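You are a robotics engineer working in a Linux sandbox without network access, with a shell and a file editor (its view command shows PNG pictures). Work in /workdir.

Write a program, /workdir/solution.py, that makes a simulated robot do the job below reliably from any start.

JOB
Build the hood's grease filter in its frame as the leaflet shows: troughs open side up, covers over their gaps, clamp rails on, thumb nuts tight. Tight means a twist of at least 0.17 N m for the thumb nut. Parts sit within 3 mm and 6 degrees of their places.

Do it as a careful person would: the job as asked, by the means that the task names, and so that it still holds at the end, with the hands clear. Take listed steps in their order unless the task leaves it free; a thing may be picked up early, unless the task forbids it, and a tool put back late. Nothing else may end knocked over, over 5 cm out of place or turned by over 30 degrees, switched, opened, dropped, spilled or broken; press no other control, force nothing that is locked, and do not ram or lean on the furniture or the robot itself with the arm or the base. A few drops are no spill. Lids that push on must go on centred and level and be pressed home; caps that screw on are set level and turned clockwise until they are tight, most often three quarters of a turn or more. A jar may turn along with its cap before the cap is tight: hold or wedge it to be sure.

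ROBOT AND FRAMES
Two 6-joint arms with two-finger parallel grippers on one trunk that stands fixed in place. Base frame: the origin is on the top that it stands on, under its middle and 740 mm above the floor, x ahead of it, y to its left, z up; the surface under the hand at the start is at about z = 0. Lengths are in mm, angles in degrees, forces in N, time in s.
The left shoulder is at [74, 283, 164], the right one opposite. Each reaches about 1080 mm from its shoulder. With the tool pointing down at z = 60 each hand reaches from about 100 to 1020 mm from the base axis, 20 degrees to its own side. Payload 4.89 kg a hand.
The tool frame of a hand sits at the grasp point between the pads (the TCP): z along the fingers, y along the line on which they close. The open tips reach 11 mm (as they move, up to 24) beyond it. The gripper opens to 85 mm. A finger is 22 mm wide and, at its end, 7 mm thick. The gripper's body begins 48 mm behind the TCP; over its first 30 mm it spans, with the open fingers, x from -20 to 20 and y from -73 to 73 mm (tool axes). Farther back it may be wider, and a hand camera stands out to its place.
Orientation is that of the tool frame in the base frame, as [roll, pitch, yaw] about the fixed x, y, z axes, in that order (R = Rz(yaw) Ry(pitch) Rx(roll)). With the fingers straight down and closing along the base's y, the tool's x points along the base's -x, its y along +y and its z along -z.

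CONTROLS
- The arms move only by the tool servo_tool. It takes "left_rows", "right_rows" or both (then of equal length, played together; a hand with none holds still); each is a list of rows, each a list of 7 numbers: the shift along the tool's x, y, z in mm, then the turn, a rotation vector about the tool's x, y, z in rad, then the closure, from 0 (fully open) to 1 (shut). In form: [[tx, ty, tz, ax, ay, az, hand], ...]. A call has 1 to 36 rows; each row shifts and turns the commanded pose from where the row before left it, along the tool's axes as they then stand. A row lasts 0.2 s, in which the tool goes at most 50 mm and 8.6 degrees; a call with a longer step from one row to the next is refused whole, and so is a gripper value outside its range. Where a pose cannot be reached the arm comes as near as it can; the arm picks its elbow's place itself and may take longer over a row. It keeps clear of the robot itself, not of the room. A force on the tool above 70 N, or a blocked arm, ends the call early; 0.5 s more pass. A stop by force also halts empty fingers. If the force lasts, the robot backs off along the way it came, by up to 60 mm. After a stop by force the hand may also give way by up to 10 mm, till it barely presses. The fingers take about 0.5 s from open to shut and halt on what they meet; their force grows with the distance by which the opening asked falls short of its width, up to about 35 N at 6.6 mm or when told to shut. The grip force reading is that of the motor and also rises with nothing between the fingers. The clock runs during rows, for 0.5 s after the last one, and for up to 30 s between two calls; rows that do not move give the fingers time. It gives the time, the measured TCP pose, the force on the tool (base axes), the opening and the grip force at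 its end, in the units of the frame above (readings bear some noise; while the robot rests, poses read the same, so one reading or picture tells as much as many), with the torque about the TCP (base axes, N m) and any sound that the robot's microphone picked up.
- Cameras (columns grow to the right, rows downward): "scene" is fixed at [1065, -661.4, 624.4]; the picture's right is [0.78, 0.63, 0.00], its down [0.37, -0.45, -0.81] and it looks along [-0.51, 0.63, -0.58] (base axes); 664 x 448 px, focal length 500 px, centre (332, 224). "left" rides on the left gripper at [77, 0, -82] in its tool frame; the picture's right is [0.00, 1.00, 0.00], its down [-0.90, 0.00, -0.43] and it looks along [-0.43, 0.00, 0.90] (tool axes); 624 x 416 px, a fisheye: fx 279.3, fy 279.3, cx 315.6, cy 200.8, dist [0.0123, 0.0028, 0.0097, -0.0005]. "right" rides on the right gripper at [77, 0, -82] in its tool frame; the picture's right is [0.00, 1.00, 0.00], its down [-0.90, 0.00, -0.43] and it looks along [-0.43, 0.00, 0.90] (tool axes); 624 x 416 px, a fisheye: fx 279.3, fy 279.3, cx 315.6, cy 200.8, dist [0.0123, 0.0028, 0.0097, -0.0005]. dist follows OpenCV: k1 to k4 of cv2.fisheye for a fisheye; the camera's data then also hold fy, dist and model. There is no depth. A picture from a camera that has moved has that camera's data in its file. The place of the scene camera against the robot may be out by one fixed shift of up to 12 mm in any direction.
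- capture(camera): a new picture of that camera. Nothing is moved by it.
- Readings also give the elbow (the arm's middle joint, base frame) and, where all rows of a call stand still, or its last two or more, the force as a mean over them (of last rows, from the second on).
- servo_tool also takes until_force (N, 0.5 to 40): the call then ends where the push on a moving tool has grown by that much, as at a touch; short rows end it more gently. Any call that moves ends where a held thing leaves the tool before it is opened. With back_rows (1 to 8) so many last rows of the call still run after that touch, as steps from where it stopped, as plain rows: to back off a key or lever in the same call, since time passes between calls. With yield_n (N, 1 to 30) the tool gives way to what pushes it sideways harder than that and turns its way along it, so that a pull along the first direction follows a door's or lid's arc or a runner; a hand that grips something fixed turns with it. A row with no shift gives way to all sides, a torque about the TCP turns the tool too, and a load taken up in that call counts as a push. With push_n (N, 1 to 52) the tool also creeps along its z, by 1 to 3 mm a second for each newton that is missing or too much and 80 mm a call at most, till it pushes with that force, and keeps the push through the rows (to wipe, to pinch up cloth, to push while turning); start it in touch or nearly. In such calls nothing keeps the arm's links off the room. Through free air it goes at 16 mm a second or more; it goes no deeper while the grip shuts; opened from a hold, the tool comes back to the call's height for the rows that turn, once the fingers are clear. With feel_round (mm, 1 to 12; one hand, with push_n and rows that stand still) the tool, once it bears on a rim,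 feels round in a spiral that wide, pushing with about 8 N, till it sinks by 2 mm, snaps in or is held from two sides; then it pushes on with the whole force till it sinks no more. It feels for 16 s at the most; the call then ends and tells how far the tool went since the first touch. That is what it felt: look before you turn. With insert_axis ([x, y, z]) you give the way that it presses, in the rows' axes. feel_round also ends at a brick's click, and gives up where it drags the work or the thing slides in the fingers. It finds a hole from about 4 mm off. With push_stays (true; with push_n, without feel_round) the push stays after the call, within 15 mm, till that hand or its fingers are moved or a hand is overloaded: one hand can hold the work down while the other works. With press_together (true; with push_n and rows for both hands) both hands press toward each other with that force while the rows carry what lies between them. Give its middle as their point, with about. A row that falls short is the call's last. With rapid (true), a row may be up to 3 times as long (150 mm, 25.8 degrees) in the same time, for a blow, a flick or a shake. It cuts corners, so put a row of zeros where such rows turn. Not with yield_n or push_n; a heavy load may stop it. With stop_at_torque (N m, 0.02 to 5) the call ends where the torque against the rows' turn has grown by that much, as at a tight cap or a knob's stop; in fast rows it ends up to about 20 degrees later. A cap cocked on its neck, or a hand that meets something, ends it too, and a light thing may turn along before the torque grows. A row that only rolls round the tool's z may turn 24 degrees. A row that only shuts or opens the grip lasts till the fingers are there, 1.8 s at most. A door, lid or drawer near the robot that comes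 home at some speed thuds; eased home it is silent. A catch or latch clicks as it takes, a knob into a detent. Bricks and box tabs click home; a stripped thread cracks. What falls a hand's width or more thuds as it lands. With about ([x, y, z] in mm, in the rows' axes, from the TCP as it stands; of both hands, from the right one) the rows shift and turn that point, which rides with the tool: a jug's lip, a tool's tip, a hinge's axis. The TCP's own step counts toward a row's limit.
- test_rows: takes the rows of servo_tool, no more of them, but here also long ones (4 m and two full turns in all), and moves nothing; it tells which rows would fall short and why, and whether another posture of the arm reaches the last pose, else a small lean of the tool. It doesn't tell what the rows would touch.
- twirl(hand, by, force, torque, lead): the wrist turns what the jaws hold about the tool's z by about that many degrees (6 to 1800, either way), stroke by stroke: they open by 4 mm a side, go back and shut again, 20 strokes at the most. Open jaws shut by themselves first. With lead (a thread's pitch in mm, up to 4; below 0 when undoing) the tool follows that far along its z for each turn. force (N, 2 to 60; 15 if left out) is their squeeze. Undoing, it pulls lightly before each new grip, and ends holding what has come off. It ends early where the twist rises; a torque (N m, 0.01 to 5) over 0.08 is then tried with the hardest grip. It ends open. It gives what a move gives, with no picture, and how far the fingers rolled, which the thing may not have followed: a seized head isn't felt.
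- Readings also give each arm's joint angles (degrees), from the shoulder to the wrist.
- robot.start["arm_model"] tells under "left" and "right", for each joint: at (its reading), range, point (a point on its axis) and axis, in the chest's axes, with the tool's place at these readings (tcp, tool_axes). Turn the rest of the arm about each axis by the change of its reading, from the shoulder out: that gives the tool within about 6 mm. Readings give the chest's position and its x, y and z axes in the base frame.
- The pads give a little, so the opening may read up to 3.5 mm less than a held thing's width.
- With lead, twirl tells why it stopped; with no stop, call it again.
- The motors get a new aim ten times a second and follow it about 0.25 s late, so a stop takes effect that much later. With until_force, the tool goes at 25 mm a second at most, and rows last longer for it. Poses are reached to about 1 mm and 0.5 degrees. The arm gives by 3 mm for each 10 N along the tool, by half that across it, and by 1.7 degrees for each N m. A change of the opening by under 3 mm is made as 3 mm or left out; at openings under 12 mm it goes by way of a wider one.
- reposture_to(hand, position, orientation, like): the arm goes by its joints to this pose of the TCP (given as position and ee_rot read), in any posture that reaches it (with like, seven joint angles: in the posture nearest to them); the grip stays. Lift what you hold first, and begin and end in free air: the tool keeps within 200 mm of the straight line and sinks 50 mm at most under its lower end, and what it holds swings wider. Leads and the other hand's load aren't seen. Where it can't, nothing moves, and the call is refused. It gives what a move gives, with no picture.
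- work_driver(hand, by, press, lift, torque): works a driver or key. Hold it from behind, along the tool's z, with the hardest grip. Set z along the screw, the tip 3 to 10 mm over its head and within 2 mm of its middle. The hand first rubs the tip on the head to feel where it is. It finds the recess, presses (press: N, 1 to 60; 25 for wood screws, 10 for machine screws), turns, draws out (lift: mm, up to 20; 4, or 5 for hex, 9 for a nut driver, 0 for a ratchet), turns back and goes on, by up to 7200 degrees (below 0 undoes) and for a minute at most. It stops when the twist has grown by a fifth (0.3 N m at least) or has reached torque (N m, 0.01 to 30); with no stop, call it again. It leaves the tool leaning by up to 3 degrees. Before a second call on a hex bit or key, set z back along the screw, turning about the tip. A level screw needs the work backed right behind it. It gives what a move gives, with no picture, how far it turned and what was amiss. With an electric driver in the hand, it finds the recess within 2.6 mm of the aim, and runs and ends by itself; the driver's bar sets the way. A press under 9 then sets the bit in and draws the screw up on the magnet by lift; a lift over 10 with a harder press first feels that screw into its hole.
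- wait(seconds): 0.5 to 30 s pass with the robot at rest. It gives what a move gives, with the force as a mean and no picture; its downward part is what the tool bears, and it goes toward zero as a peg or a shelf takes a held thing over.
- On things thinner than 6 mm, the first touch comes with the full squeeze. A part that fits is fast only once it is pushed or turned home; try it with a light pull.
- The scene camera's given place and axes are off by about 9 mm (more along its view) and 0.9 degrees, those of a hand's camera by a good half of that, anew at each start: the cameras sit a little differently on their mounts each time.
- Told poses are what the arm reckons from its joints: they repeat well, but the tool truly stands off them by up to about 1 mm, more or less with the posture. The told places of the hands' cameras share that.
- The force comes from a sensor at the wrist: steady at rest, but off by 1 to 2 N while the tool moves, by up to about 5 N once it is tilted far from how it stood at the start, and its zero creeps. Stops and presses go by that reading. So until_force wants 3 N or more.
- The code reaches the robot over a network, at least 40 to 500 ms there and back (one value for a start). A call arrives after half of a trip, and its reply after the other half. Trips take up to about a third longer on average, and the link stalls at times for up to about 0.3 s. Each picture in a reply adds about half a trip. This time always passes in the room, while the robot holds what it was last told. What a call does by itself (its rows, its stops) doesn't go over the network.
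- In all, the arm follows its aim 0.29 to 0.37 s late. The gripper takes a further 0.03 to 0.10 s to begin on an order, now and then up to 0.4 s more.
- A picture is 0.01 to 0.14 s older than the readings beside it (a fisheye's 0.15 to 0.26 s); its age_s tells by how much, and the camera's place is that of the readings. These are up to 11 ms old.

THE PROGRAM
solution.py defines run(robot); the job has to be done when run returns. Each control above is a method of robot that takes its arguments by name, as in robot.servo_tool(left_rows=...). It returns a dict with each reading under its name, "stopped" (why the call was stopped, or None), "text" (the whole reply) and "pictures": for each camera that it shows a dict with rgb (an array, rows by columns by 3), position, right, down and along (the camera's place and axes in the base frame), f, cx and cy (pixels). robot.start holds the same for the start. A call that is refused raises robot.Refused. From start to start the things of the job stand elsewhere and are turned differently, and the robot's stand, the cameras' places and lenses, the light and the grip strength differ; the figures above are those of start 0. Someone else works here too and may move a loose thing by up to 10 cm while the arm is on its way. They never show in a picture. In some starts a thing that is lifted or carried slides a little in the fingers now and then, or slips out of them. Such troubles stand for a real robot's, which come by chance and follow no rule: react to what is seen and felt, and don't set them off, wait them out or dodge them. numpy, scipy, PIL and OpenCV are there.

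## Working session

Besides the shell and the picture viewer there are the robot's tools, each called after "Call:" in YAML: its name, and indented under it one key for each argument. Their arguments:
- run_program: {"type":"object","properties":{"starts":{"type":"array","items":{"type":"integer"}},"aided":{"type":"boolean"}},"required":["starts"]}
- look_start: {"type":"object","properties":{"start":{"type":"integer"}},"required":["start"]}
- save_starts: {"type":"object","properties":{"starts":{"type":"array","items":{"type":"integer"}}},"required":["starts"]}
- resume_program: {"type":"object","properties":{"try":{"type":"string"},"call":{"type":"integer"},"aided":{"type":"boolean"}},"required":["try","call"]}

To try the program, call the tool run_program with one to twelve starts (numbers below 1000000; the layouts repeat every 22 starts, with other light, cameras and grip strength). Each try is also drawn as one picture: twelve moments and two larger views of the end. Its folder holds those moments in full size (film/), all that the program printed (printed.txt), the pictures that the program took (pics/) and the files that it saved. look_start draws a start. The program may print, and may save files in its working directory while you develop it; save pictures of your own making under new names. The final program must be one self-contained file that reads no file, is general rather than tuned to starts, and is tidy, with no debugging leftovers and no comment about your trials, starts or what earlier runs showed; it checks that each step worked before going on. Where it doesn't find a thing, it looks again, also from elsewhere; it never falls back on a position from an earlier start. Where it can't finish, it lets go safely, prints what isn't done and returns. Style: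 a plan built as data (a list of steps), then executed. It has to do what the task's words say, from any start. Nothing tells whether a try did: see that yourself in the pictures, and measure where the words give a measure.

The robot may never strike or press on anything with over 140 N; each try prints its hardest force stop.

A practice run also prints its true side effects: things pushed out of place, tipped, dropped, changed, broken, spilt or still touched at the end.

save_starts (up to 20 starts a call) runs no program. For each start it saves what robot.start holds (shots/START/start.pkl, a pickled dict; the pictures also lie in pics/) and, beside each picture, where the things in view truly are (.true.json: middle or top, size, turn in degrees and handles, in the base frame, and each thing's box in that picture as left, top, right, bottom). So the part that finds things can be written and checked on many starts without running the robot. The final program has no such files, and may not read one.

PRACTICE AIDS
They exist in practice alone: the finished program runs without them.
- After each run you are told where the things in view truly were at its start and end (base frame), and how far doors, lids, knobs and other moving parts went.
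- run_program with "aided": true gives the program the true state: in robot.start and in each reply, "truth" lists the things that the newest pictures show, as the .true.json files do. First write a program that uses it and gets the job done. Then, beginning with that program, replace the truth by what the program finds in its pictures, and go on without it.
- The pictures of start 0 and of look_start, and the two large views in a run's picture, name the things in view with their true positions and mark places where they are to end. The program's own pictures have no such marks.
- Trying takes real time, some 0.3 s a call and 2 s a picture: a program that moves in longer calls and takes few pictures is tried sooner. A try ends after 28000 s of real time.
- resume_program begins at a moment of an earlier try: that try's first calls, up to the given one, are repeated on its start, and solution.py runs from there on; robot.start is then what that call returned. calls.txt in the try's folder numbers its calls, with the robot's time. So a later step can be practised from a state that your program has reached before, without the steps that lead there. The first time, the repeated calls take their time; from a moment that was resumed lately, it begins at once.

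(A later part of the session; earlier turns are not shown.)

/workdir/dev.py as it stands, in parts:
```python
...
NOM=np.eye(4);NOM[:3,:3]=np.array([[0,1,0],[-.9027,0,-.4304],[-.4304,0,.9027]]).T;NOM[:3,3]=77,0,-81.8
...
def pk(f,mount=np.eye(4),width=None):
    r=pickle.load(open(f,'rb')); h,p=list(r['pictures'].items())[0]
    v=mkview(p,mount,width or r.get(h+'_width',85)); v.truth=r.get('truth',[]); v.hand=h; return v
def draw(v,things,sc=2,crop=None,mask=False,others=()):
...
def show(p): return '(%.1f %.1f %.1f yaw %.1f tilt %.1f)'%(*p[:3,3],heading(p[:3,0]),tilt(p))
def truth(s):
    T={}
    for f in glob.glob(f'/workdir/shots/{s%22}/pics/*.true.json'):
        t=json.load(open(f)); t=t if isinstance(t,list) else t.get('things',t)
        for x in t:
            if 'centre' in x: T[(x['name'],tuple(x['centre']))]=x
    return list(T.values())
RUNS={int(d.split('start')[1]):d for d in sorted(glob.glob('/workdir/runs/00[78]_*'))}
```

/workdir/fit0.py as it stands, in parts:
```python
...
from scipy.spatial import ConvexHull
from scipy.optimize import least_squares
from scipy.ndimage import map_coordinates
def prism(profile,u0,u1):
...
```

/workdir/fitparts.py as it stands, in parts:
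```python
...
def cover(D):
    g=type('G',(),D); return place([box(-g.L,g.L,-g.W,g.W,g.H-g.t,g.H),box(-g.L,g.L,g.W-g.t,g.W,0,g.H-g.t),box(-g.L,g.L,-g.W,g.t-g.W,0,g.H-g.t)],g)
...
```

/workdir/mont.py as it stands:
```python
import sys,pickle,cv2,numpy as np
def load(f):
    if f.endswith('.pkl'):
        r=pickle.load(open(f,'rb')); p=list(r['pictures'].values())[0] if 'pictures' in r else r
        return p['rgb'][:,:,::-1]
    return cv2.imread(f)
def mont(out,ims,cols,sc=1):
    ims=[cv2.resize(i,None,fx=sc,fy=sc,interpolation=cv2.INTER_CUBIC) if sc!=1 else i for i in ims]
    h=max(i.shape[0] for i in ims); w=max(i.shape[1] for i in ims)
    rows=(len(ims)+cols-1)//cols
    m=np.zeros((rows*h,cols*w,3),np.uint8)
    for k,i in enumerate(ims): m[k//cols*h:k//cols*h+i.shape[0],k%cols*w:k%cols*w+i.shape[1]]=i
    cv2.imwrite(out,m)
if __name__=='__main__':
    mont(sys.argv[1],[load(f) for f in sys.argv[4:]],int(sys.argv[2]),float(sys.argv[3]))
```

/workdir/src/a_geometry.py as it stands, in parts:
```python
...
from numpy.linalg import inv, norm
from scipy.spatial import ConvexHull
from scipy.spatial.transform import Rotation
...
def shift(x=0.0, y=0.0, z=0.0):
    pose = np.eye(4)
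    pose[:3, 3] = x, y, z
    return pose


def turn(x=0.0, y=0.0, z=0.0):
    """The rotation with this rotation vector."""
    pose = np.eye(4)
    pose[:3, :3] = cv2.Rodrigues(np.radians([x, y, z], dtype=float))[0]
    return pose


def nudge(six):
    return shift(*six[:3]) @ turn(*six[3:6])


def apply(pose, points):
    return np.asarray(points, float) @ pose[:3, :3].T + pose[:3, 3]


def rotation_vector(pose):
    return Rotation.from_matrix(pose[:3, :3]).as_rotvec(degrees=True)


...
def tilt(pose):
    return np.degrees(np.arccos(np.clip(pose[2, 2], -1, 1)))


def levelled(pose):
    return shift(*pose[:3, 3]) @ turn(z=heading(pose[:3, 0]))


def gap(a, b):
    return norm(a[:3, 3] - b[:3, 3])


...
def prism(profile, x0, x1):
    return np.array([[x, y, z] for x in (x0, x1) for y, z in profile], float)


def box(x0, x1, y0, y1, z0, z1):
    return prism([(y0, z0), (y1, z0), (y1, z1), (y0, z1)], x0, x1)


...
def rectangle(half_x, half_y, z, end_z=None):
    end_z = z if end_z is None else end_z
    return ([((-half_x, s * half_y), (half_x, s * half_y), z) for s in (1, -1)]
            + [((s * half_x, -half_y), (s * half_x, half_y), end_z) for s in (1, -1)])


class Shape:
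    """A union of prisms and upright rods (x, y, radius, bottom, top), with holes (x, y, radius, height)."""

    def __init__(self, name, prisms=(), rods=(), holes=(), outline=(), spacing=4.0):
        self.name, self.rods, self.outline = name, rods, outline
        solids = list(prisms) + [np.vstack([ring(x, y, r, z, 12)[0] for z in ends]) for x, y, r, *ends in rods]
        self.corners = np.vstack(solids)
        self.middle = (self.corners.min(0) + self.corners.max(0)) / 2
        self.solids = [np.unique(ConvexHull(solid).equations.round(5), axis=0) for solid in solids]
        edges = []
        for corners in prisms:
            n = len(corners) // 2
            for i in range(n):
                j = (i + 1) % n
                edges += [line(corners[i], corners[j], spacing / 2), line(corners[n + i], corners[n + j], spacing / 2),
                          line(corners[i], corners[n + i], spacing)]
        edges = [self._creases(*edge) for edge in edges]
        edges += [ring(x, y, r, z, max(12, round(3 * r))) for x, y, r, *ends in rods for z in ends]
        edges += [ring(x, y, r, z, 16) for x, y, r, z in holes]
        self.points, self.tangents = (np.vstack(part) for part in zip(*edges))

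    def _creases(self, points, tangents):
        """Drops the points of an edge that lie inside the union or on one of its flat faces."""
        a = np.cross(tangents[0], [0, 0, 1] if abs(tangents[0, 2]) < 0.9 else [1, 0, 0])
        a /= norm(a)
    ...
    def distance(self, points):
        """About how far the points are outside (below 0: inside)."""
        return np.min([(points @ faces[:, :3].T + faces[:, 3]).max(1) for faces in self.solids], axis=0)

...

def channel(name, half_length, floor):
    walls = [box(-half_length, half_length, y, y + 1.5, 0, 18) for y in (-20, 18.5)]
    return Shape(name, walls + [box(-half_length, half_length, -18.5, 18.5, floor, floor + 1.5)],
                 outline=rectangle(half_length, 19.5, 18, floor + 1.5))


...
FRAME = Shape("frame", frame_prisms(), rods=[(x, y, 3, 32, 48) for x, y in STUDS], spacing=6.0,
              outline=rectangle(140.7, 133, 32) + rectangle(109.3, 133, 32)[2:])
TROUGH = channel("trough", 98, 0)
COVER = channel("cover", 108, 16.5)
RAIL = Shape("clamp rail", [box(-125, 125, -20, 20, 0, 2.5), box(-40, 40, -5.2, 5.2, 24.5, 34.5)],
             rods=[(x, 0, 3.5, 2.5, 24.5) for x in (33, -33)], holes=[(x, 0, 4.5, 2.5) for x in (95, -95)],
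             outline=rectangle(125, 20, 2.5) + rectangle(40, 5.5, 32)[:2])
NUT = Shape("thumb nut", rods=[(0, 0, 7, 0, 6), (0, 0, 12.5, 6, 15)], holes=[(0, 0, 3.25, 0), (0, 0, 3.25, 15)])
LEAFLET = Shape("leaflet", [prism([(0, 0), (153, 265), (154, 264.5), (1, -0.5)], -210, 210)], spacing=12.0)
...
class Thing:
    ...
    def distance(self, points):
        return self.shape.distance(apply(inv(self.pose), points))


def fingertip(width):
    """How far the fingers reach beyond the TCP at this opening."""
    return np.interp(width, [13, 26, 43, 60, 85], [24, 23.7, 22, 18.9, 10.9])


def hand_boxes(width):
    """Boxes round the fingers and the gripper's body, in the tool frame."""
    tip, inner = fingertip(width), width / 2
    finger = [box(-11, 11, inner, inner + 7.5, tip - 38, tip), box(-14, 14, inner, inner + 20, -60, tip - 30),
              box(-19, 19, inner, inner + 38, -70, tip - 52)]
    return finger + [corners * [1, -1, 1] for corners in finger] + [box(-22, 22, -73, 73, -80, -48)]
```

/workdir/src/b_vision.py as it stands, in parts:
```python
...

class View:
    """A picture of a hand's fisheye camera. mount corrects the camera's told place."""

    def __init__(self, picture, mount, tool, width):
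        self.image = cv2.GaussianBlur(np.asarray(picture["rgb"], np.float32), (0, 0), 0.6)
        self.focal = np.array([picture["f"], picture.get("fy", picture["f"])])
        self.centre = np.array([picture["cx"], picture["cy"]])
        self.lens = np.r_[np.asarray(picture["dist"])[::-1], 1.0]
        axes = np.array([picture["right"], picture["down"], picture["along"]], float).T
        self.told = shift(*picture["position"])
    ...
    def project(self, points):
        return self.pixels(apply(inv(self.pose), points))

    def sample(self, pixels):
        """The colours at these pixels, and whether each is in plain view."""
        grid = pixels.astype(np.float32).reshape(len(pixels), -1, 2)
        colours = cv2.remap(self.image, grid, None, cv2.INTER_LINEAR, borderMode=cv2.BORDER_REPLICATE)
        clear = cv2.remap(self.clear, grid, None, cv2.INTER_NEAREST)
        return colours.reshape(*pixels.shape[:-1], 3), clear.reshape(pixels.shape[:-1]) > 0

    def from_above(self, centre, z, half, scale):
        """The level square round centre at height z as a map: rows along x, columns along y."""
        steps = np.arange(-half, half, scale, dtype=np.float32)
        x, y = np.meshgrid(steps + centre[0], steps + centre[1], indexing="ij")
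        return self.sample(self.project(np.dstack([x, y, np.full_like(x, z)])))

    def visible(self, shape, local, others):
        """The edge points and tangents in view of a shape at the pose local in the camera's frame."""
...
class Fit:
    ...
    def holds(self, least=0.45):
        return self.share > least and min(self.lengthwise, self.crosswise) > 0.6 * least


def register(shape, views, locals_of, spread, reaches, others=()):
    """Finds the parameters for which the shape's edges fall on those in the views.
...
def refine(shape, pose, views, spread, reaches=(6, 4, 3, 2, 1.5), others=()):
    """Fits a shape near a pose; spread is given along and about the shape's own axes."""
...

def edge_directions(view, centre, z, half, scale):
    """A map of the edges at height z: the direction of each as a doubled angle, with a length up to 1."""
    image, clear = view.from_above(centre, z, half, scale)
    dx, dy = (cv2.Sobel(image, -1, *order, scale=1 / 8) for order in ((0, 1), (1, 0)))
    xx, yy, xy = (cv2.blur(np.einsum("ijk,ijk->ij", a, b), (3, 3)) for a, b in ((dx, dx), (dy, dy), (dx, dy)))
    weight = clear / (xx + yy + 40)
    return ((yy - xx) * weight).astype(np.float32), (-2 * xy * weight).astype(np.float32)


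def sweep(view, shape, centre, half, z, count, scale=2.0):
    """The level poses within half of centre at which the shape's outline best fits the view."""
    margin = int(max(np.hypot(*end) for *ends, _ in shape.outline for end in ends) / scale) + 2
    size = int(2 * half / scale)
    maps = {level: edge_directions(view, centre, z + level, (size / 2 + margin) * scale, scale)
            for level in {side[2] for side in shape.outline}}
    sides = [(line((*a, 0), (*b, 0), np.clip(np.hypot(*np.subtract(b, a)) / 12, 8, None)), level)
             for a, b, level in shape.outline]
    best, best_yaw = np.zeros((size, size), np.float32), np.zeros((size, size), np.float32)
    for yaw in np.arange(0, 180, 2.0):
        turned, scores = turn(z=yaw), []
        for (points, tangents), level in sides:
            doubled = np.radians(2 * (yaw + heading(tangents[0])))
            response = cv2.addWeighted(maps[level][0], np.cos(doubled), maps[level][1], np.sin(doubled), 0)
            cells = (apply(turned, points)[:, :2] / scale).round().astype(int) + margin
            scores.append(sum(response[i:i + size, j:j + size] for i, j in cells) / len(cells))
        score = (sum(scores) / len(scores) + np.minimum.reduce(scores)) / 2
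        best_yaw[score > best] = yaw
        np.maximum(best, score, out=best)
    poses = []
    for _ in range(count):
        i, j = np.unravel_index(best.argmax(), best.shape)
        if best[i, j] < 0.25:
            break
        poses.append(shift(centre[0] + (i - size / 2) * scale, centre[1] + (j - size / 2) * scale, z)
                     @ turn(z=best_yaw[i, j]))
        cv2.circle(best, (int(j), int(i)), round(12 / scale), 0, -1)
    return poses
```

```bash
cd /workdir; python3 - <<'EOF'
s=open('src/b_vision.py').read()
s=s.replace('''class View:
    """A picture''','''def edge_directions(image, clear):
    """The edges of an image: the direction of each as a doubled angle from the columns, with a length up to 1."""
    dx, dy = (cv2.Sobel(image, -1, *order, scale=1 / 8) for order in ((0, 1), (1, 0)))
    xx, yy, xy = (cv2.blur(np.einsum("ijk,ijk->ij", a, b), (3, 3)) for a, b in ((dx, dx), (dy, dy), (dx, dy)))
    weight = clear / (xx + yy + 40)
    return ((yy - xx) * weight).astype(np.float32), (-2 * xy * weight).astype(np.float32)


class View:
    """A picture''')
a=s.index('def edge_directions(view, centre'); b=s.index('def sweep(')
s=s[:a]+'''def likeliest(shape, poses, views, count=1, others=()):
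    """Those of some similar poses at which most of the shape's edges show."""
    poses, score = np.array(poses), 0.0
    for view in views:
        local = inv(view.pose) @ poses
        points, tangents = view.visible(shape, local[len(poses) // 2], others)
        every = max(1, len(points) // 150)
        points, tangents = points[::every], tangents[::every]
        if len(points):
            pixels, ahead = (view.pixels(p @ local[:, :3, :3].transpose(0, 2, 1) + local[:, None, :3, 3])
                             for p in (points, points + tangents))
            doubled = 2 * np.arctan2(ahead[..., 0] - pixels[..., 0], ahead[..., 1] - pixels[..., 1])
            cos, sin = (cv2.remap(part, pixels.astype(np.float32), None, cv2.INTER_LINEAR)
                        for part in edge_directions(view.image, view.clear))
            score = score + (cos * np.cos(doubled) + sin * np.sin(doubled)).sum(1)
    return poses[np.argsort(-score + np.zeros(len(poses)))[:count]]


def around(pose, xs=(0,), ys=(0,), yaws=(0,)):
    """The pose shifted and turned along and about its own axes."""
    return [pose @ shift(x, y) @ turned for turned in (turn(z=yaw) for yaw in yaws) for x in xs for y in ys]


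def span(half, step):
    return np.arange(-half, half + step / 2, step)


'''+s[b:]
s=s.replace("edge_directions(view, centre, z + level, (size / 2 + margin) * scale, scale)","edge_directions(*view.from_above(centre, z + level, (size / 2 + margin) * scale, scale))")
s+='''

def find_frame(view, centre, half, others=()):
    fits = [refine(FRAME, pose, [view], [10, 10, 8, 1, 1, 3], others=others)
            for pose in sweep(view, FRAME, centre, half, 0, 4)]
    if not fits:
        return None
    # The seats repeat every 60 mm, so a fit may be one seat off.
    best = max(fits, key=lambda fit: fit.share)
    fits = [best] + [refine(FRAME, pose, [view], [10, 10, 8, 1, 1, 3], others=others)
                     for pose in around(best.pose, ys=(-60, 60))]
    best = max(fits, key=lambda fit: fit.share)
    return best if best.holds(0.55) else None


def calibrate(views, frame):
    """Fits the camera's mount and the frame's place on the table to views from several sides."""
    def poses(change):
        return nudge(change[:6]), frame @ shift(*change[6:8]) @ turn(z=change[8])

    def locals_of(change):
        mount, pose = poses(change)
        return [inv(view.told @ mount) @ pose for view in views]

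    seen = []
    for view in views:
        near = [shift(z=z) @ pose for z in (-8, 0, 8) for pose in around(frame, span(21, 3), span(21, 3))]
        fits = [refine(FRAME, pose, [view], [8, 8, 8, 1, 1, 1.5]) for pose in likeliest(FRAME, near, [view], 3)]
        best = max(fits, key=lambda fit: fit.share)
        if not best.holds(0.5):
            return None
        seen.append(apply(inv(view.pose) @ best.pose, FRAME.corners[:32]))
    spread = np.array([6, 6, 6, 0.7, 0.7, 0.7, 20, 20, 3])
    start = least_squares(lambda change: np.r_[np.ravel([apply(local, FRAME.corners[:32]) - corners for local, corners
                                                         in zip(locals_of(change), seen)]), change / spread],
                          np.zeros(9)).x
    fit = register(FRAME, views, lambda change: locals_of(start + change), spread / 2, (3, 2, 1.5, 1.5))
    return (*poses(start + fit.change), fit) if fit.holds(0.5) else None
'''
open('src/b_vision.py','w').write(s)
s=open('src/a_geometry.py').read()
s=s.replace("from scipy.spatial import ConvexHull","from scipy.optimize import least_squares\nfrom scipy.spatial import ConvexHull")
open('src/a_geometry.py','w').write(s)
EOF
cat > t.py <<'EOF'
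from dev import *
M={}
for s,d in sorted(RUNS.items()):
    T=truth(s); fr=[x for x in T if 'frame' in x['name']][0]
    for h in 'RL':
        vs=[pk(f'{d}/{h}{k}.pkl') for k in range(3)]; t=time.time()
        f=find_frame(vs[0],(480,40),160); p=levelled(f.pose); p[2,3]=0
        r=calibrate(vs,p)
        if r is None: print(s,h,'fail'); continue
        M[s,h]=r[0],r[1]
        print(s,h,fr['centre'][:2],fr['yaw'],show(r[1]),r[0][:3,3],rotation_vector(r[0]),'%.2f %.2f'%(r[2].share,time.time()-t))
pickle.dump(M,open('mounts.pkl','wb'))
EOF
python3 t.py
```

```text
0 R [507.0, 16.0] 95.0 (506.7 15.8 0.0 yaw 95.2 tilt 0.0) [-2.1  -4.19  4.65] [0.1  0.17 0.11] 0.83 0.88
0 L [507.0, 16.0] 95.0 (506.5 15.9 0.0 yaw 95.3 tilt 0.0) [3.29 4.92 1.5 ] [ 0.16 -0.08 -0.  ] 0.76 0.90
3 R [450.0, -4.0] 175.0 (449.3 -4.4 0.0 yaw 174.8 tilt 0.0) [2.27 0.27 1.27] [ 0.74  0.37 -0.21] 0.72 0.83
3 L [450.0, -4.0] 175.0 (450.7 -4.6 0.0 yaw 174.9 tilt 0.0) [-2.68  0.83  9.1 ] [-0.06  0.25  0.45] 0.81 0.84
5 R [487.0, 105.0] 91.0 (487.0 105.2 0.0 yaw 90.9 tilt 0.0) [  4.    -0.9  -11.15] [ 0.43 -0.01  0.52] 0.77 0.78
5 L [487.0, 105.0] 91.0 (485.7 104.2 0.0 yaw 91.0 tilt 0.0) [ 5.29  1.88 -7.88] [-0.68  0.12 -1.06] 0.77 0.88
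6 R [438.0, 18.0] 0.0 (438.7 17.5 0.0 yaw -0.4 tilt 0.0) [-3.23 -3.22  3.44] [0.56 0.21 0.77] 0.76 0.86
6 L [438.0, 18.0] 0.0 (437.7 18.3 0.0 yaw -0.3 tilt 0.0) [ 2.13 -3.12 -8.85] [-0.09 -0.23 -0.04] 0.80 0.87
8 R [466.0, 96.0] 89.0 (466.6 96.4 0.0 yaw 88.9 tilt 0.0) [ 3.31  4.14 -3.49] [-0.08  0.12 -0.14] 0.74 0.75
8 L [466.0, 96.0] 89.0 (465.4 95.5 0.0 yaw 89.0 tilt 0.0) [4.25 0.42 3.  ] [ 0.21 -0.01 -0.69] 0.82 0.86
9 R [485.0, 11.0] 90.0 (485.4 12.3 0.0 yaw 90.1 tilt 0.0) [1.74 0.33 2.62] [-0.1   0.26  0.12] 0.86 0.84
9 L [485.0, 11.0] 90.0 (485.1 10.8 0.0 yaw 90.1 tilt 0.0) [0.66 2.21 5.23] [-0.27  0.3   0.3 ] 0.77 0.83
10 R [466.0, 16.0] 93.0 (466.4 15.5 0.0 yaw 92.9 tilt 0.0) [2.06 3.32 6.42] [0.21 0.27 0.27] 0.82 0.78
10 L [466.0, 16.0] 93.0 (465.7 16.4 0.0 yaw 93.3 tilt 0.0) [7.87 0.1  4.17] [-0.34  0.14 -0.44] 0.70 0.88
11 R [495.0, 110.0] 90.0 (496.5 110.4 0.0 yaw 89.6 tilt 0.0) [ -1.71   3.83 -14.05] [-0.01 -0.39 -0.19] 0.83 0.79
11 L [495.0, 110.0] 90.0 (495.4 109.6 0.0 yaw 90.3 tilt 0.0) [-1.96 -4.08 -7.3 ] [ 0.09  0.02 -0.26] 0.82 0.89
12 R [502.0, 56.0] 87.0 (502.9 56.1 0.0 yaw 87.1 tilt 0.0) [ 2.4   1.04 -4.12] [ 0.39 -0.4   0.85] 0.80 0.81
12 L [502.0, 56.0] 87.0 (501.4 56.4 0.0 yaw 87.5 tilt 0.0) [  0.66  -2.49 -11.39] [-0.   -0.54  0.  ] 0.76 0.89
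14 R [476.0, 15.0] 82.0 (475.6 15.2 0.0 yaw 82.2 tilt 0.0) [ -0.42   3.45 -11.13] [-0.61 -0.15  0.16] 0.74 0.91
14 L [476.0, 15.0] 82.0 (476.6 14.1 0.0 yaw 82.2 tilt 0.0) [ 3.72 -1.64 -5.06] [-0.12  0.36 -0.5 ] 0.79 0.89
15 R [472.0, 46.0] -91.0 (471.8 45.3 0.0 yaw 89.2 tilt 0.0) [-2.42  0.22  9.38] [-0.04 -0.05 -0.03] 0.80 0.77
15 L [472.0, 46.0] -91.0 (471.4 46.3 0.0 yaw 89.5 tilt 0.0) [-3.29  0.98  8.05] [-0.35 -0.15 -0.43] 0.80 0.87
18 R [456.0, 18.0] 94.0 (455.0 17.5 0.0 yaw 94.1 tilt 0.0) [-1.23  4.01  0.01] [-0.28  0.9   0.01] 0.81 0.86
18 L [456.0, 18.0] 94.0 (456.0 17.8 0.0 yaw 94.1 tilt 0.0) [-3.12 -3.1  -6.03] [-0.14 -0.48  0.28] 0.83 0.87
```

```bash
cd /workdir; cat > t.py <<'EOF'
from dev import *
M=pickle.load(open('mounts.pkl','rb')); ims=[]
for s,h,n,w in((11,'R','R1',None),(15,'R','R1',None),(5,'L','cover',None),(0,'R','../006_start0/t1_hover',None),(0,'L','../006_start0/r1_hover',None),(0,'R','../006_start0/n_hover',None)):
    v=pk(f'{RUNS[s]}/{n}.pkl',M[s,h][0]); im=draw(v,[],1,mask=True)
    r=pickle.load(open(f'{RUNS[s]}/{n}.pkl','rb')); w=r.get(v.hand+'_width',85); print(w)
    tool=v.told@inv(NOM); b=hand_boxes(w)
    for c in (b[0],b[3]):
        for u in v.project(apply(tool,c)): cv2.circle(im,(int(u[0]),int(u[1])),1,(0,255,255),-1)
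    ims.append(im[170:])
mont('view/a.png',ims,2,1.25)
EOF
python3 t.py
```

```text
85.1
85.1
85.2
39.9
12.0
24.0
```

View /workdir/view/a.png

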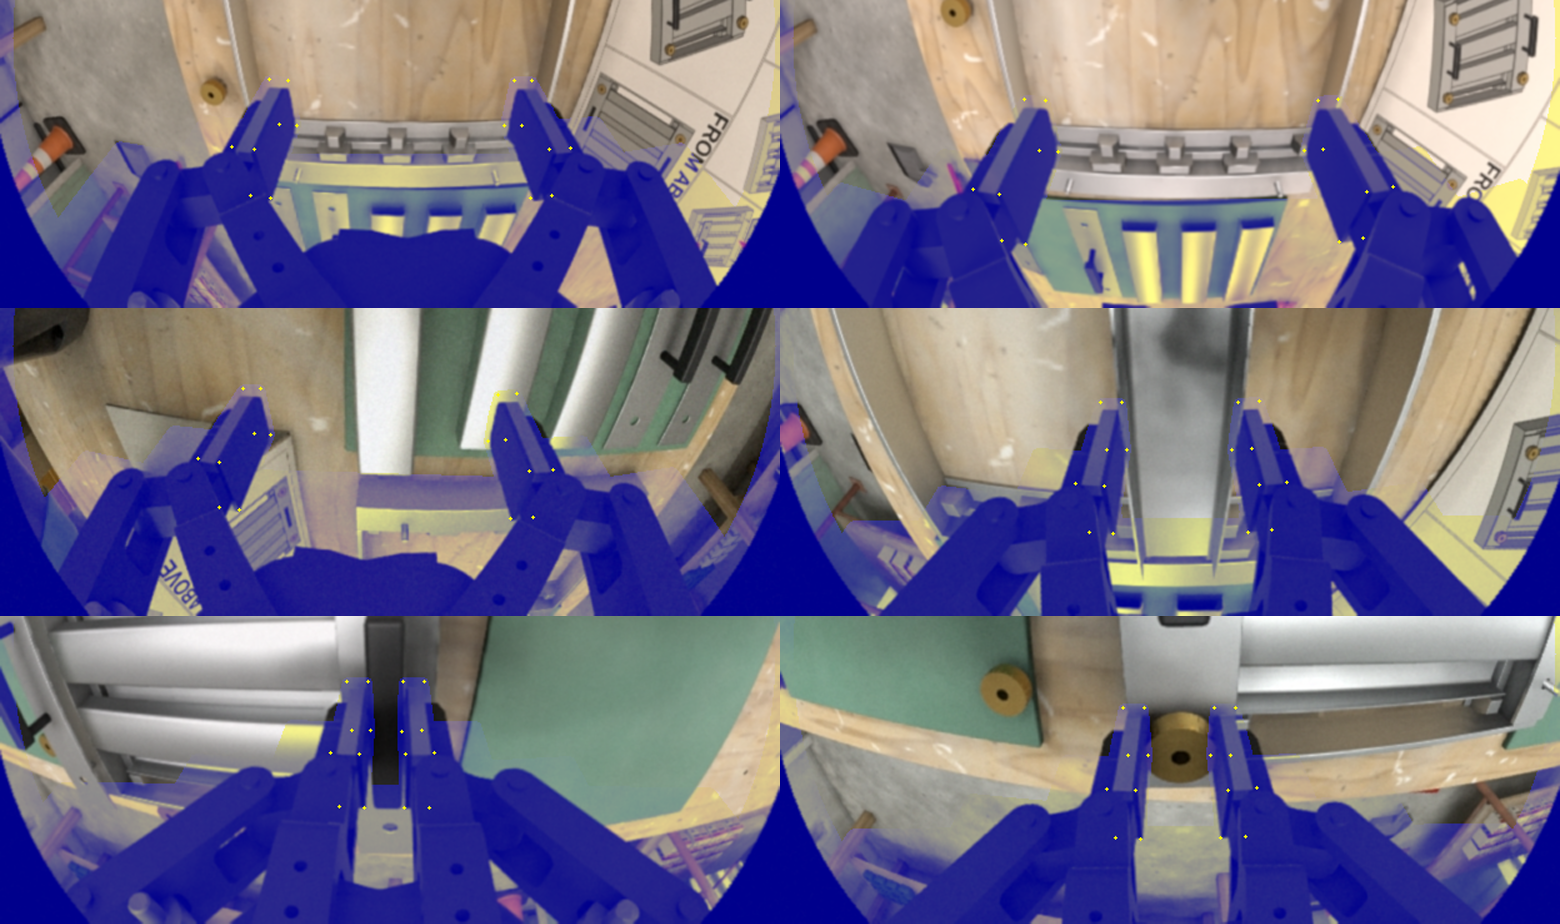

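```bash
cd /workdir; python3 - <<'EOF'
s=open('src/a_geometry.py').read()
a=s.index('    finger = [box(-11')
s=s[:a]+'''    finger = [box(-11, 11, inner, inner + 7.5, tip - 42, tip), box(-8, 8, inner + 1, inner + 14, tip - 45, tip - 18),
              box(-14, 14, inner + 2, inner + 24, -70, tip - 44), box(-14, 14, inner + 10, 73, -70, tip - 62)]
    return finger + [corners * [1, -1, 1] for corners in finger] + [box(-20, 20, -73, 73, -80, -62)]
'''
open('src/a_geometry.py','w').write(s)
s=open('src/b_vision.py').read()
s+='''

def find_leaflet(views):
    """The leaflet leans back behind the frame, with its face away from the robot."""
    pose = shift(280, 40) @ turn(z=90)
    for xs, ys, yaws in ((span(160, 8), span(60, 4), span(14, 2)), (span(8, 2), span(4, 1), span(2, 0.5))):
        pose = likeliest(LEAFLET, around(pose, xs, ys, yaws), views)[0]
    fit = refine(LEAFLET, pose, views, [5, 5, 1, 1, 1, 2], (4, 3, 2))
    return Thing(LEAFLET, fit.pose) if fit.holds(0.3) else None


def find_bars(shape, view, centre, half, z, others=()):
    """The fits of troughs, covers or rails that lie about level at about the height z, best first."""
    fits = [refine(shape, pose, [view], [10, 5, 5, 6, 2, 3], others=others)
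            for pose in sweep(view, shape, centre, half, z, 9)]
    found = []
    for fit in sorted(fits, key=lambda fit: -fit.lengthwise - fit.crosswise):
        if fit.holds(0.1) and all(Thing(shape, other.pose).distance(apply(fit.pose, [shape.middle]))[0] > 12
                                 and gap(other.pose, fit.pose) > 25 for other in found):
            found.append(fit)
    return found
'''
open('src/b_vision.py','w').write(s)
EOF
cat > t.py <<'EOF'
from dev import *
M=pickle.load(open('mounts.pkl','rb'))
LF={0:(182,70,83),3:(179,67,91),5:(183,67,96),6:(179,46,89),8:(177,117,89),9:(187,-10,91),10:(185,-19,91),11:(210,59,85),12:(185,81,92),14:(184,-24,92),15:(187,37,85),18:(174,-23,94)}
for s,d in sorted(RUNS.items()):
    T=truth(s); t=time.time()
    vs=[pk(f'{d}/{n}.pkl',M[s,'R'][0]) for n in('R1','R2')]
    lf=find_leaflet(vs); x,y,a=LF[s]
    print(s,'leaflet',lf and show(lf.pose@shift(0,97)),LF[s],'%.2f'%(time.time()-t))
    for sh,h,c in((TROUGH,'R',(480,-270)),(COVER,'L',(480,330)),(RAIL,'L',(480,330))):
        v=pk(f'{d}/{h}0.pkl',M[s,h][0]); t=time.time()
        fs=find_bars(sh,v,c,260,6,[Thing(FRAME,M[s,h][1])]); tt=[x for x in T if sh.name in x['name'] and 'board' not in x['name']]
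        o=[]
        for f in fs:
            m=apply(f.pose,sh.middle); e=min(tt,key=lambda x:norm(m[:2]-x['centre'][:2])); er=m-e['centre']
            o.append(('%.0f,%.0f,%.0f'%tuple(er) if norm(er)<15 else 'X')+'[%.2f %.2f]'%(f.lengthwise,f.crosswise)+(' t%.0f/%d'%(tilt(f.pose),e['tilt']) if norm(er)<15 and max(e['tilt'],tilt(f.pose))>3 else ''))
        print('   ',sh.name[-6:],' '.join(o[:6]),'%.2f'%(time.time()-t))
EOF
python3 t.py
```

```text
0 leaflet (174.7 66.8 0.9 yaw 84.7 tilt 1.5) (182, 70, 83) 0.35
    trough -0,0,-0[0.81 0.77] -2,-0,2[0.80 0.74] 1,0,-0[0.55 0.80] X[0.67 0.41] 3,1,1[0.48 0.54] t3/0 X[0.26 0.51] 0.18
    cover -2,-1,1[0.75 0.75] t10/0 2,-0,2[0.59 0.72] t13/0 X[0.55 0.47] -5,-0,1[0.40 0.61] t16/0 X[0.43 0.56] 0.17
    p rail -0,-0,-1[0.91 0.84] 0,-0,-2[0.87 0.86] X[0.79 0.35] X[0.73 0.36] X[0.65 0.20] 0.22
3 leaflet (197.0 71.9 -0.1 yaw 84.3 tilt 0.5) (179, 67, 91) 0.37
    trough -1,0,-2[0.74 0.76] t3/0 0,1,-8[0.82 0.57] t3/0 2,-0,2[0.62 0.73] 0,0,-0[0.60 0.70] X[0.64 0.47] X[0.21 0.23] 0.19
    cover 1,-1,1[0.81 0.78] t5/0 -0,-1,-0[0.75 0.67] t13/0 4,-1,-0[0.67 0.40] t25/0 X[0.43 0.34] 0.17
    p rail 2,-1,-2[0.90 0.81] 2,-1,-2[0.84 0.83] X[0.77 0.32] X[0.62 0.42] X[0.18 0.30] 0.24
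5 leaflet None (183, 67, 96) 0.24
    trough -0,-1,-2[0.80 0.84] -3,-0,4[0.78 0.73] -0,-1,-3[0.70 0.62] t4/0 -0,-1,-14[0.63 0.66] t5/0 X[0.17 0.38] 0.19
    cover -2,-2,-2[0.75 0.82] t10/0 3,-1,0[0.70 0.68] t17/0 2,-2,-3[0.67 0.61] t25/0 X[0.56 0.66] 0.17
    p rail -2,-3,3[0.82 0.74] t4/0 X[0.83 0.53] X[0.84 0.44] X[0.30 0.32] 0.23
6 leaflet (180.2 47.7 0.1 yaw 89.7 tilt 0.2) (179, 46, 89) 0.20
    trough -1,-2,-8[0.87 0.71] t4/0 -0,-0,-3[0.77 0.75] t3/0 3,-1,2[0.74 0.74] X[0.66 0.59] X[0.87 0.36] X[0.62 0.33] 0.17
    cover -1,0,1[0.78 0.62] t9/0 X[0.25 0.95] 3,0,-4[0.75 0.35] t21/0 X[0.59 0.29] X[0.21 0.45] X[0.19 0.39] 0.16
    p rail 1,-0,-2[0.98 0.83] 2,-1,-2[0.91 0.73] X[0.77 0.36] X[0.77 0.27] X[0.24 0.20] X[0.21 0.17] 0.22
8 leaflet None (177, 117, 89) 0.20
    trough -0,-1,-1[0.81 0.83] -0,-1,-2[0.64 0.79] t4/0 -0,-1,-9[0.82 0.57] -3,-0,2[0.62 0.77] X[0.19 0.39] 0.19
    cover -1,-1,-2[0.76 0.90] t11/0 1,-0,-5[0.72 0.87] t8/0 -4,-2,-4[0.69 0.68] t25/0 X[0.22 0.53] X[0.43 0.22] 0.17
    p rail 2,-0,-3[0.92 0.88] X[0.86 0.43] X[0.70 0.54] X[0.76 0.46] 0.23
9 leaflet (181.0 34.8 -0.0 yaw 90.6 tilt 0.0) (187, -10, 91) 0.25
    trough 2,2,-1[0.84 0.90] -0,1,-2[0.80 0.78] -0,1,-1[0.70 0.83] 1,2,-1[0.58 0.76] X[0.39 0.65] X[0.38 0.66] 0.18
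    cover -1,-1,1[0.87 0.73] t10/0 -4,-0,-1[0.67 0.28] t27/0 -10,-3,2[0.12 0.80] t9/0 X[0.46 0.32] X[0.18 0.37] X[0.13 0.18] 0.16
    p rail 1,-1,-2[0.96 0.78] 1,-2,0[0.70 0.52] t0/14 X[0.77 0.27] X[0.74 0.20] X[0.27 0.22] 0.23
10 leaflet (177.3 87.7 0.5 yaw 91.4 tilt 0.7) (185, -19, 91) 0.33
    trough 0,0,-1[0.74 0.83] 2,-0,2[0.78 0.74] t5/0 -1,-0,-1[0.76 0.76] 1,-0,1[0.68 0.72] X[0.32 0.46] X[0.28 0.49] 0.19
    cover -2,0,2[0.74 0.76] t4/0 2,-2,-11[0.64 0.49] t22/0 1,0,1[0.67 0.36] t24/0 X[0.30 0.54] X[0.21 0.47] 0.17
    p rail -1,1,-2[0.81 0.88] -1,1,-2[0.84 0.78] X[0.62 0.33] X[0.50 0.26] 0.23
11 leaflet None (210, 59, 85) 0.23
    trough -0,-1,-2[0.71 0.86] t7/0 1,-1,1[0.78 0.77] t11/0 0,-1,1[0.75 0.75] -0,-0,-1[0.67 0.80] 0.18
    cover -1,-1,-2[0.77 0.86] t9/0 -13,-1,4[0.70 0.70] t4/0 6,1,-8[0.56 0.69] t18/0 X[0.55 0.63] X[0.74 0.36] X[0.25 0.83] 0.17
    p rail -1,-1,1[0.79 0.78] t4/0 -1,-1,1[0.78 0.75] t4/0 X[0.81 0.56] X[0.83 0.47] X[0.71 0.53] 0.24
12 leaflet (179.0 79.6 1.5 yaw 93.6 tilt 2.0) (185, 81, 92) 0.32
    trough -0,-1,1[0.69 0.91] t11/0 -3,1,2[0.80 0.81] -1,-1,-2[0.76 0.83] -3,1,-2[0.62 0.81] t14/0 X[0.58 0.32] 0.20
    cover -3,-0,1[0.67 0.94] -1,-0,-1[0.73 0.78] t5/0 -3,0,-2[0.71 0.72] t13/0 X[0.73 0.62] X[0.52 0.44] 0.18
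    p rail -0,1,-3[0.89 0.81] X[0.75 0.43] X[0.83 0.28] X[0.44 0.55] 0.24
14 leaflet None (184, -24, 92) 0.27
    trough -1,-0,-2[0.77 0.66] 3,-0,3[0.63 0.74] t3/0 X[0.64 0.60] X[0.71 0.52] X[0.49 0.40] X[0.14 0.43] 0.19
    cover 2,-1,0[0.77 0.71] t14/0 -0,-1,1[0.76 0.68] t9/0 X[0.71 0.39] X[0.65 0.36] -3,-2,-1[0.67 0.28] t25/0 0.17
    p rail 1,-1,-2[0.89 0.81] -0,-1,0[0.84 0.81] t10/11 X[0.69 0.36] X[0.21 0.42] X[0.22 0.18] 0.24
15 leaflet (180.9 30.9 0.3 yaw 84.2 tilt 0.3) (187, 37, 85) 0.34
    trough -1,-2,2[0.72 0.79] t10/0 -0,-2,-2[0.75 0.73] 1,-2,2[0.72 0.74] t3/0 2,-4,-13[0.62 0.51] t6/0 X[0.41 0.37] X[0.19 0.38] 0.20
    cover X[0.61 0.61] 0,0,0[0.41 0.75] t12/0 X[0.58 0.55] 3,-1,-3[0.67 0.42] t25/0 X[0.48 0.20] 0.18
    p rail 0,0,-3[0.87 0.85] X[0.85 0.27] X[0.65 0.43] X[0.67 0.30] 0.24
18 leaflet None (174, -23, 94) 0.21
    trough 0,-1,2[0.77 0.85] -1,-0,1[0.62 0.80] -1,0,-1[0.70 0.67] X[0.27 0.60] X[0.44 0.37] X[0.29 0.46] 0.19
    cover X[0.68 0.86] -2,-0,1[0.81 0.69] t9/0 1,-1,-1[0.71 0.40] t15/0 -4,-1,-1[0.67 0.28] t24/0 X[0.26 0.50] X[0.25 0.28] 0.17
    p rail 0,0,-2[0.92 0.83] 1,-0,-2[0.89 0.83] X[0.77 0.31] X[0.23 0.27] 0.24
```

```bash
cd /workdir; cat > t.py <<'EOF'
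from dev import *
M=pickle.load(open('mounts.pkl','rb')); ims=[]
for s in (15,6,12):
    v=pk(f'{RUNS[s]}/L0.pkl',M[s,'L'][0]); T=[Thing(COVER,shift(*x['centre'][:2],8)@turn(z=x['yaw'])) for x in truth(s) if 'baffle cover' in x['name']]
    ims.append(draw(v,T[:0],3,(170,10,440,180)))
v=pk(f'{RUNS[5]}/cover.pkl',M[5,'L'][0]); ims.append(draw(v,[],3,(250,30,520,200)))
v=pk(f'runs/006_start0/c1_hover.pkl',M[0,'L'][0]); ims.append(draw(v,[],3,(180,0,450,170)))
v=pk(f'runs/006_start0/c2_done.pkl',M[0,'L'][0]); ims.append(draw(v,[],3,(180,0,450,170)))
mont('view/a.png',ims,2,1)
EOF
python3 t.py
```

```text
(no output)
```

View /workdir/view/a.png

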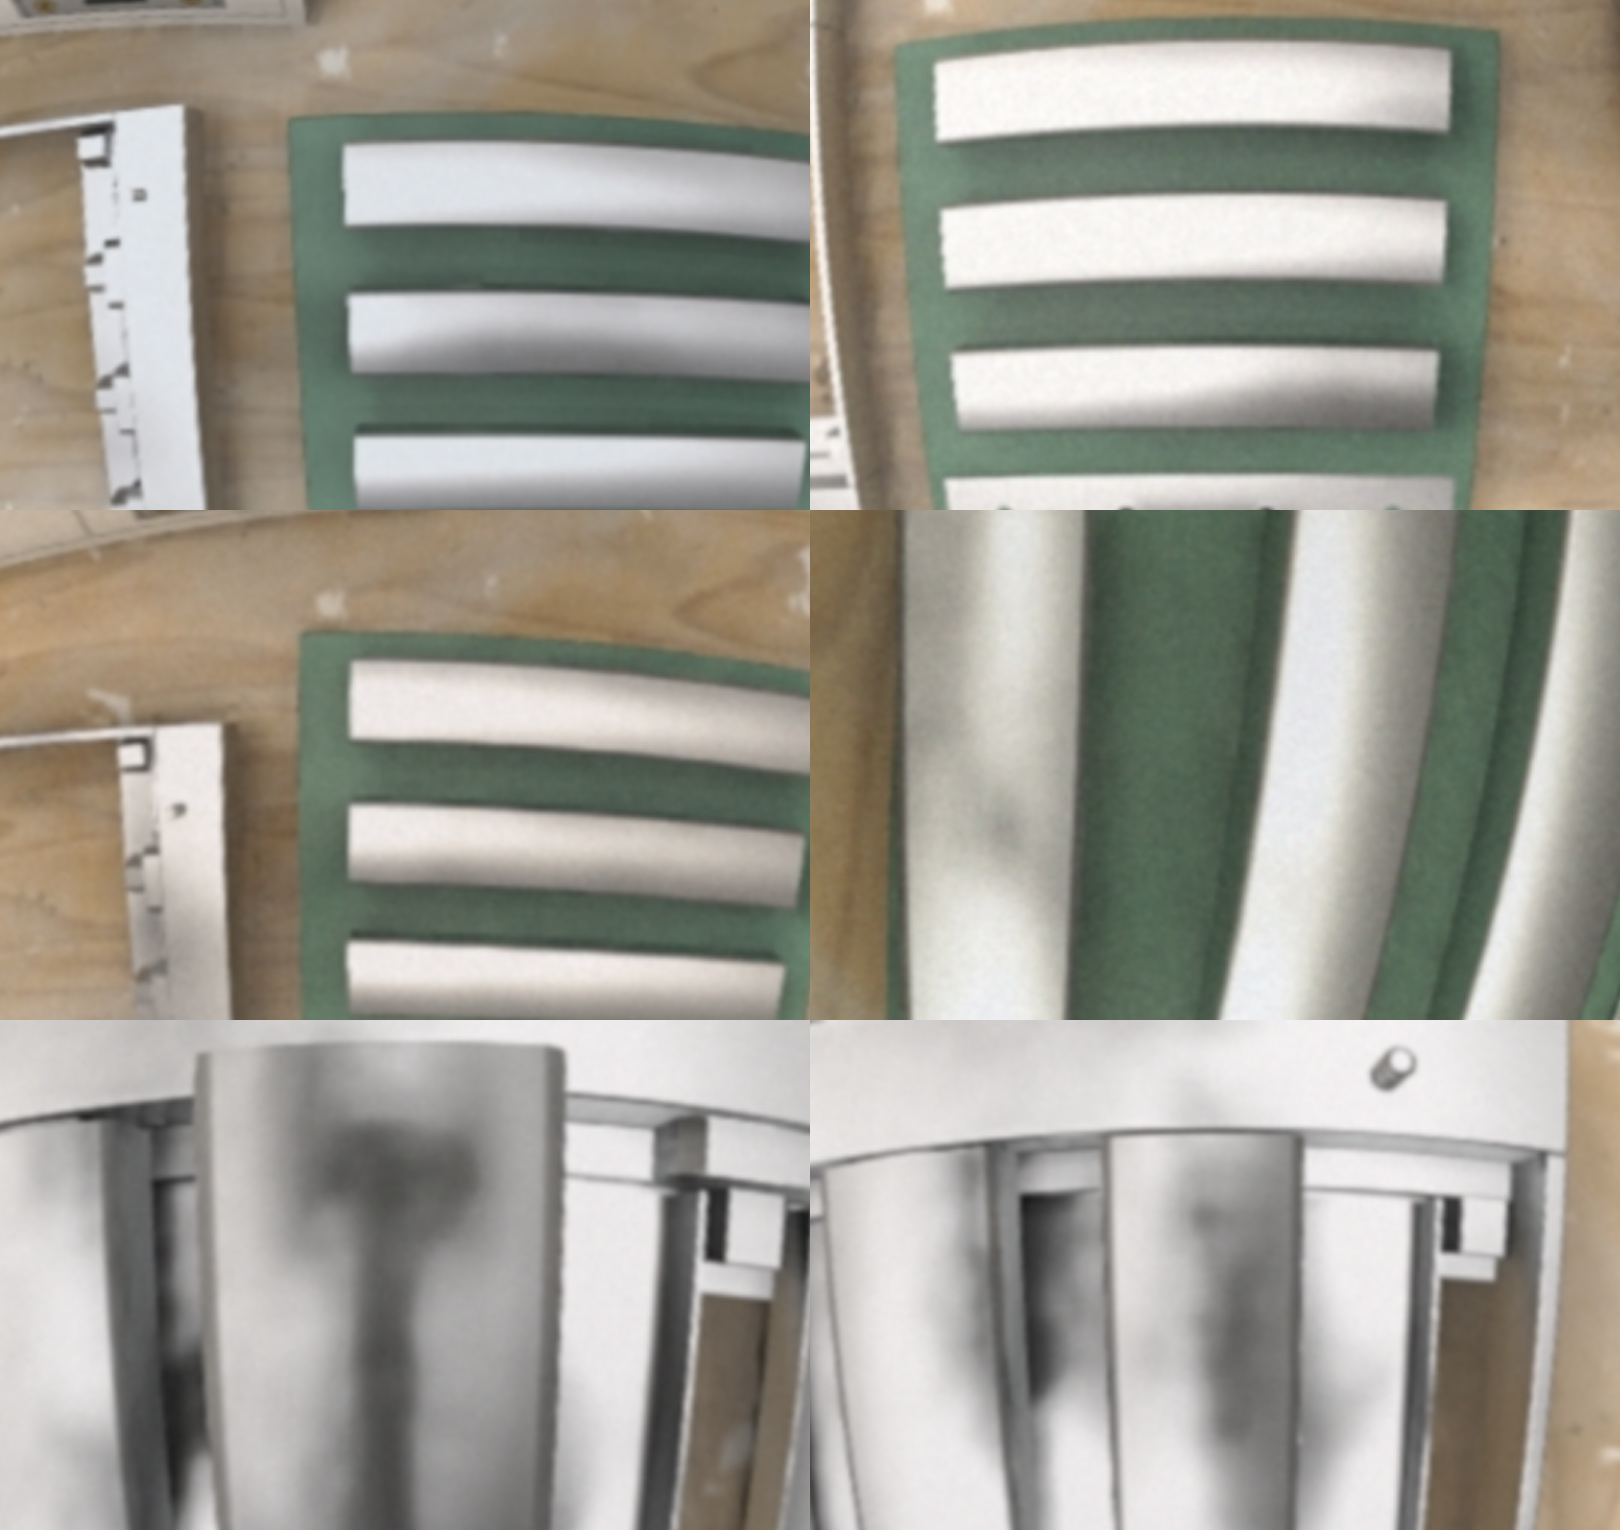

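```bash
cd /workdir; python3 - <<'EOF'
s=open('src/a_geometry.py').read()
s=s.replace('''    """A union of prisms and upright rods (x, y, radius, bottom, top), with holes (x, y, radius, height)."""

    def __init__(self, name, prisms=(), rods=(), holes=(), outline=(), spacing=4.0):
        self.name, self.rods, self.outline = name, rods, outline
''','''    """A union of prisms and upright rods (x, y, radius, bottom, top), with holes (x, y, radius, height).

    outline holds the sides by which it is searched from above, steel and black some points of these
    colours, and faint picks the edges that hardly show in a picture.
    """

    def __init__(self, name, prisms=(), rods=(), holes=(), outline=(), steel=(), black=(), faint=None, spacing=4.0):
        self.name, self.rods, self.outline, self.steel, self.black = name, rods, outline, steel, black
''')
s=s.replace('''        self.points, self.tangents = (np.vstack(part) for part in zip(*edges))
''','''        self.points, self.tangents = (np.vstack(part) for part in zip(*edges))
        if faint:
            keep = ~faint(*self.points.T, self.tangents[:, 0] != 0)
            self.points, self.tangents = self.points[keep], self.tangents[keep]
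''')
a=s.index('def channel('); b=s.index('STUDS =')
s=s[:a]+'''def patch(half_x, ys, z):
    return np.array([[x, y, z] for x in np.linspace(-half_x, half_x, 15) for y in ys])


'''+s[b:]
a=s.index('TROUGH = channel'); b=s.index('NUT = Shape')
s=s[:a]+'''TROUGH = Shape("trough", [box(-98, 98, y, y + 1.5, 0, 18) for y in (-20, 18.5)] + [box(-98, 98, -18.5, 18.5, 0, 1.5)],
               outline=rectangle(98, 19.5, 18, 1.5), steel=patch(88, (-6, 0, 6), 1.5),
               faint=lambda x, y, z, lengthwise: lengthwise & (z < 1))
COVER = Shape("cover", [box(-108, 108, y, y + 1.5, 0, 16.5) for y in (-20, 18.5)]
              + [prism([(-20, 16.5), (20, 16.5), (18, 18), (-18, 18)], -108, 108)],
              outline=rectangle(108, 19.5, 17, 18), steel=patch(100, (-12, 0, 12), 18),
              faint=lambda x, y, z, lengthwise: (z < 16) | (abs(y) < 19) & (lengthwise | (z < 17)))
RAIL = Shape("clamp rail", [box(-125, 125, -20, 20, 0, 2.5), box(-40, 40, -5.2, 5.2, 24.5, 34.5)],
             rods=[(x, 0, 3.5, 2.5, 24.5) for x in (33, -33)], holes=[(x, 0, 4.5, 2.5) for x in (95, -95)],
             outline=rectangle(125, 20, 2.5) + rectangle(40, 5.5, 32)[:2],
             steel=patch(118, (-12, 12), 2.5)[np.r_[:8, -8:0]], black=patch(32, (0,), 32),
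             faint=lambda x, y, z, lengthwise: z < 1)
'''+s[b:]
open('src/a_geometry.py','w').write(s)
s=open('src/b_vision.py').read()
a=s.index('def find_bars(')
s=s[:a]+'''def colours_agree(shape, pose, view):
    """Whether a bar at this pose would be steel and black where the picture is."""
    colours, clear = view.sample(view.project(apply(pose, shape.steel)))
    red, green, blue = np.log(colours[clear] + 8).T
    steel = (red - green > -0.13) & (red - blue < 0.27)
    if not clear.any() or steel.mean() < 0.8:
        return False
    handle = view.sample(view.project(apply(pose, RAIL.black)))[0].max(1)
    return (np.median(handle) < min(95, 0.6 * np.median(colours.max(1)))) == bool(len(shape.black))


def find_bars(shape, view, centre, half, z, others=()):
    """The fits of troughs, covers or rails that lie about level at about the height z, best first."""
    fits = [refine(shape, pose, [view], [10, 5, 3, 2, 1, 3], others=others)
            for pose in sweep(view, shape, centre, half, z, 16)]
    found = []
    for fit in sorted(fits, key=lambda fit: -fit.lengthwise - fit.crosswise):
        if fit.holds(0.1) and colours_agree(shape, fit.pose, view) and not any(
                overlap(Thing(shape, fit.pose), Thing(shape, other.pose)) for other in found):
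            found.append(fit)
    return found
'''
open('src/b_vision.py','w').write(s)
s=open('src/a_geometry.py').read()
s=s.replace('''def fingertip(width):''','''def overlap(a, b):
    """Whether the middle of either thing lies over the other, seen from above."""
    return any((abs(apply(inv(levelled(one.pose)), other.middle))[:2] < one.shape.corners.max(0)[:2] - 2).all()
               for one, other in ((a, b), (b, a)))


def fingertip(width):''')
open('src/a_geometry.py','w').write(s)
EOF
sed -i "s/^    print(s,'leaflet'.*$/    print(s)/; s/lf=find_leaflet(vs); //" t.py; cat > t1.py <<'EOF'
from dev import *
M=pickle.load(open('mounts.pkl','rb'))
for s,d in sorted(RUNS.items()):
    T=truth(s); line_=''
    for sh,h,c in((TROUGH,'R',(480,-270)),(COVER,'L',(480,330)),(RAIL,'L',(480,330))):
        v=pk(f'{d}/{h}0.pkl',M[s,h][0]); t=time.time()
        fs=find_bars(sh,v,c,260,6,[Thing(FRAME,M[s,h][1])]); tt=[x for x in T if sh.name in x['name'] and 'board' not in x['name']]
        o=[]
        for f in fs:
            m=apply(f.pose,sh.middle); e=min(tt,key=lambda x:norm(m[:2]-x['centre'][:2])); er=m-e['centre']
            o.append(('%.0f'%norm(er) if norm(er)<15 else 'X%.0f,%.0f'%tuple(m[:2]))+'[%.0f %.0f]'%(100*f.lengthwise,100*f.crosswise)+('t%.0f/%d'%(tilt(f.pose),e['tilt']) if norm(er)<15 and max(e['tilt'],tilt(f.pose))>4 else ''))
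        line_+=' | '+' '.join(o[:6])
    print(s,line_)
print(len(COVER.points),time.time()-t)
EOF
python3 t1.py
```

```text
0  | 1[96 76] 3[80 78] 2[84 69] 2[83 69] X573,-96[37 54] | 2[100 90]t11/0 X528,128[92 68] 3[100 57]t14/0 9[100 28]t17/0 X565,260[71 45] | 1[99 84] 2[95 86]
3  | 2[84 64] 1[80 64] 2[75 67] X323,-31[83 57] 4[64 71] X541,-54[71 58] | 2[93 82]t12/0 3[99 42]t16/0 8[99 25]t19/0 X568,243[69 45] X458,139[20 29] | 3[95 88] 3[98 79]
5  | 2[91 75] 2[84 81] 2[88 74] 4[81 74] | 4[99 80]t11/0 6[100 68]t14/0 14[95 52]t16/0 X565,352[71 35] | 3[95 78] 4[84 61]
6  | 2[93 70] X534,-15[96 67] 2[85 75] 3[66 78] 2[83 58] X344,-18[58 18] | 2[94 68]t14/0 4[100 40]t17/0 12[99 32]t18/0 X570,248[21 45] | 2[98 85] 2[98 74]
8  | 1[87 80] 2[86 73] 2[89 68] 3[60 77] | 3[98 82]t12/0 4[100 78]t15/0 13[97 50]t18/0 X567,102[33 41] | 3[97 89]
9  | 1[87 89] 3[83 86] 1[80 80] 2[80 69] X451,-105[41 82] | X437,319[100 50] 3[100 45]t15/0 3[99 42]t16/0 X397,290[16 18] | 2[88 78]
10  | 1[87 83] 2[83 76] 1[84 74] 1[73 65] X537,-8[14 57] | 4[98 70]t14/0 5[95 60]t16/0 13[96 35]t15/0 X573,79[40 88] X391,129[21 55] | 3[92 82] 2[96 77]
11  | 2[90 76] 1[80 83] 2[82 75] 1[75 78] | 3[100 90]t10/0 5[100 72]t13/0 3[17 98] X566,355[58 40] X630,351[66 20] | 2[93 78] 1[92 75]
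12  | 1[95 85] 2[88 74] 3[78 82] 2[82 73] X469,-62[21 45] | 3[97 78]t12/0 5[100 62]t15/0 X560,297[71 40] X624,294[62 35] 9[19 52] | 3[98 82]
14  | 2[82 72] 2[84 68] 2[81 70] 4[67 68] X501,-102[24 74] X571,-25[22 51] | 3[97 57]t15/0 3[100 52]t16/0 X467,134[50 61] 8[96 10]t19/0 X567,277[23 35] | 2[96 77]t9/11 2[91 81]
15  | 2[91 79] 2[80 65] 2[75 65] 4[68 72] X473,-249[68 20] | 3[97 78]t12/0 4[100 65]t16/0 14[94 35]t16/0 X571,305[63 40] | 3[98 88]
18  | 2[73 86] 2[79 80] 2[82 73] 6[42 46]t1/10 X610,-150[36 50] X417,-136[30 31] | 2[73 95] X478,130[68 92] 3[95 48]t14/0 8[99 10]t19/0 | 2[99 84]
256 0.3071622848510742
```

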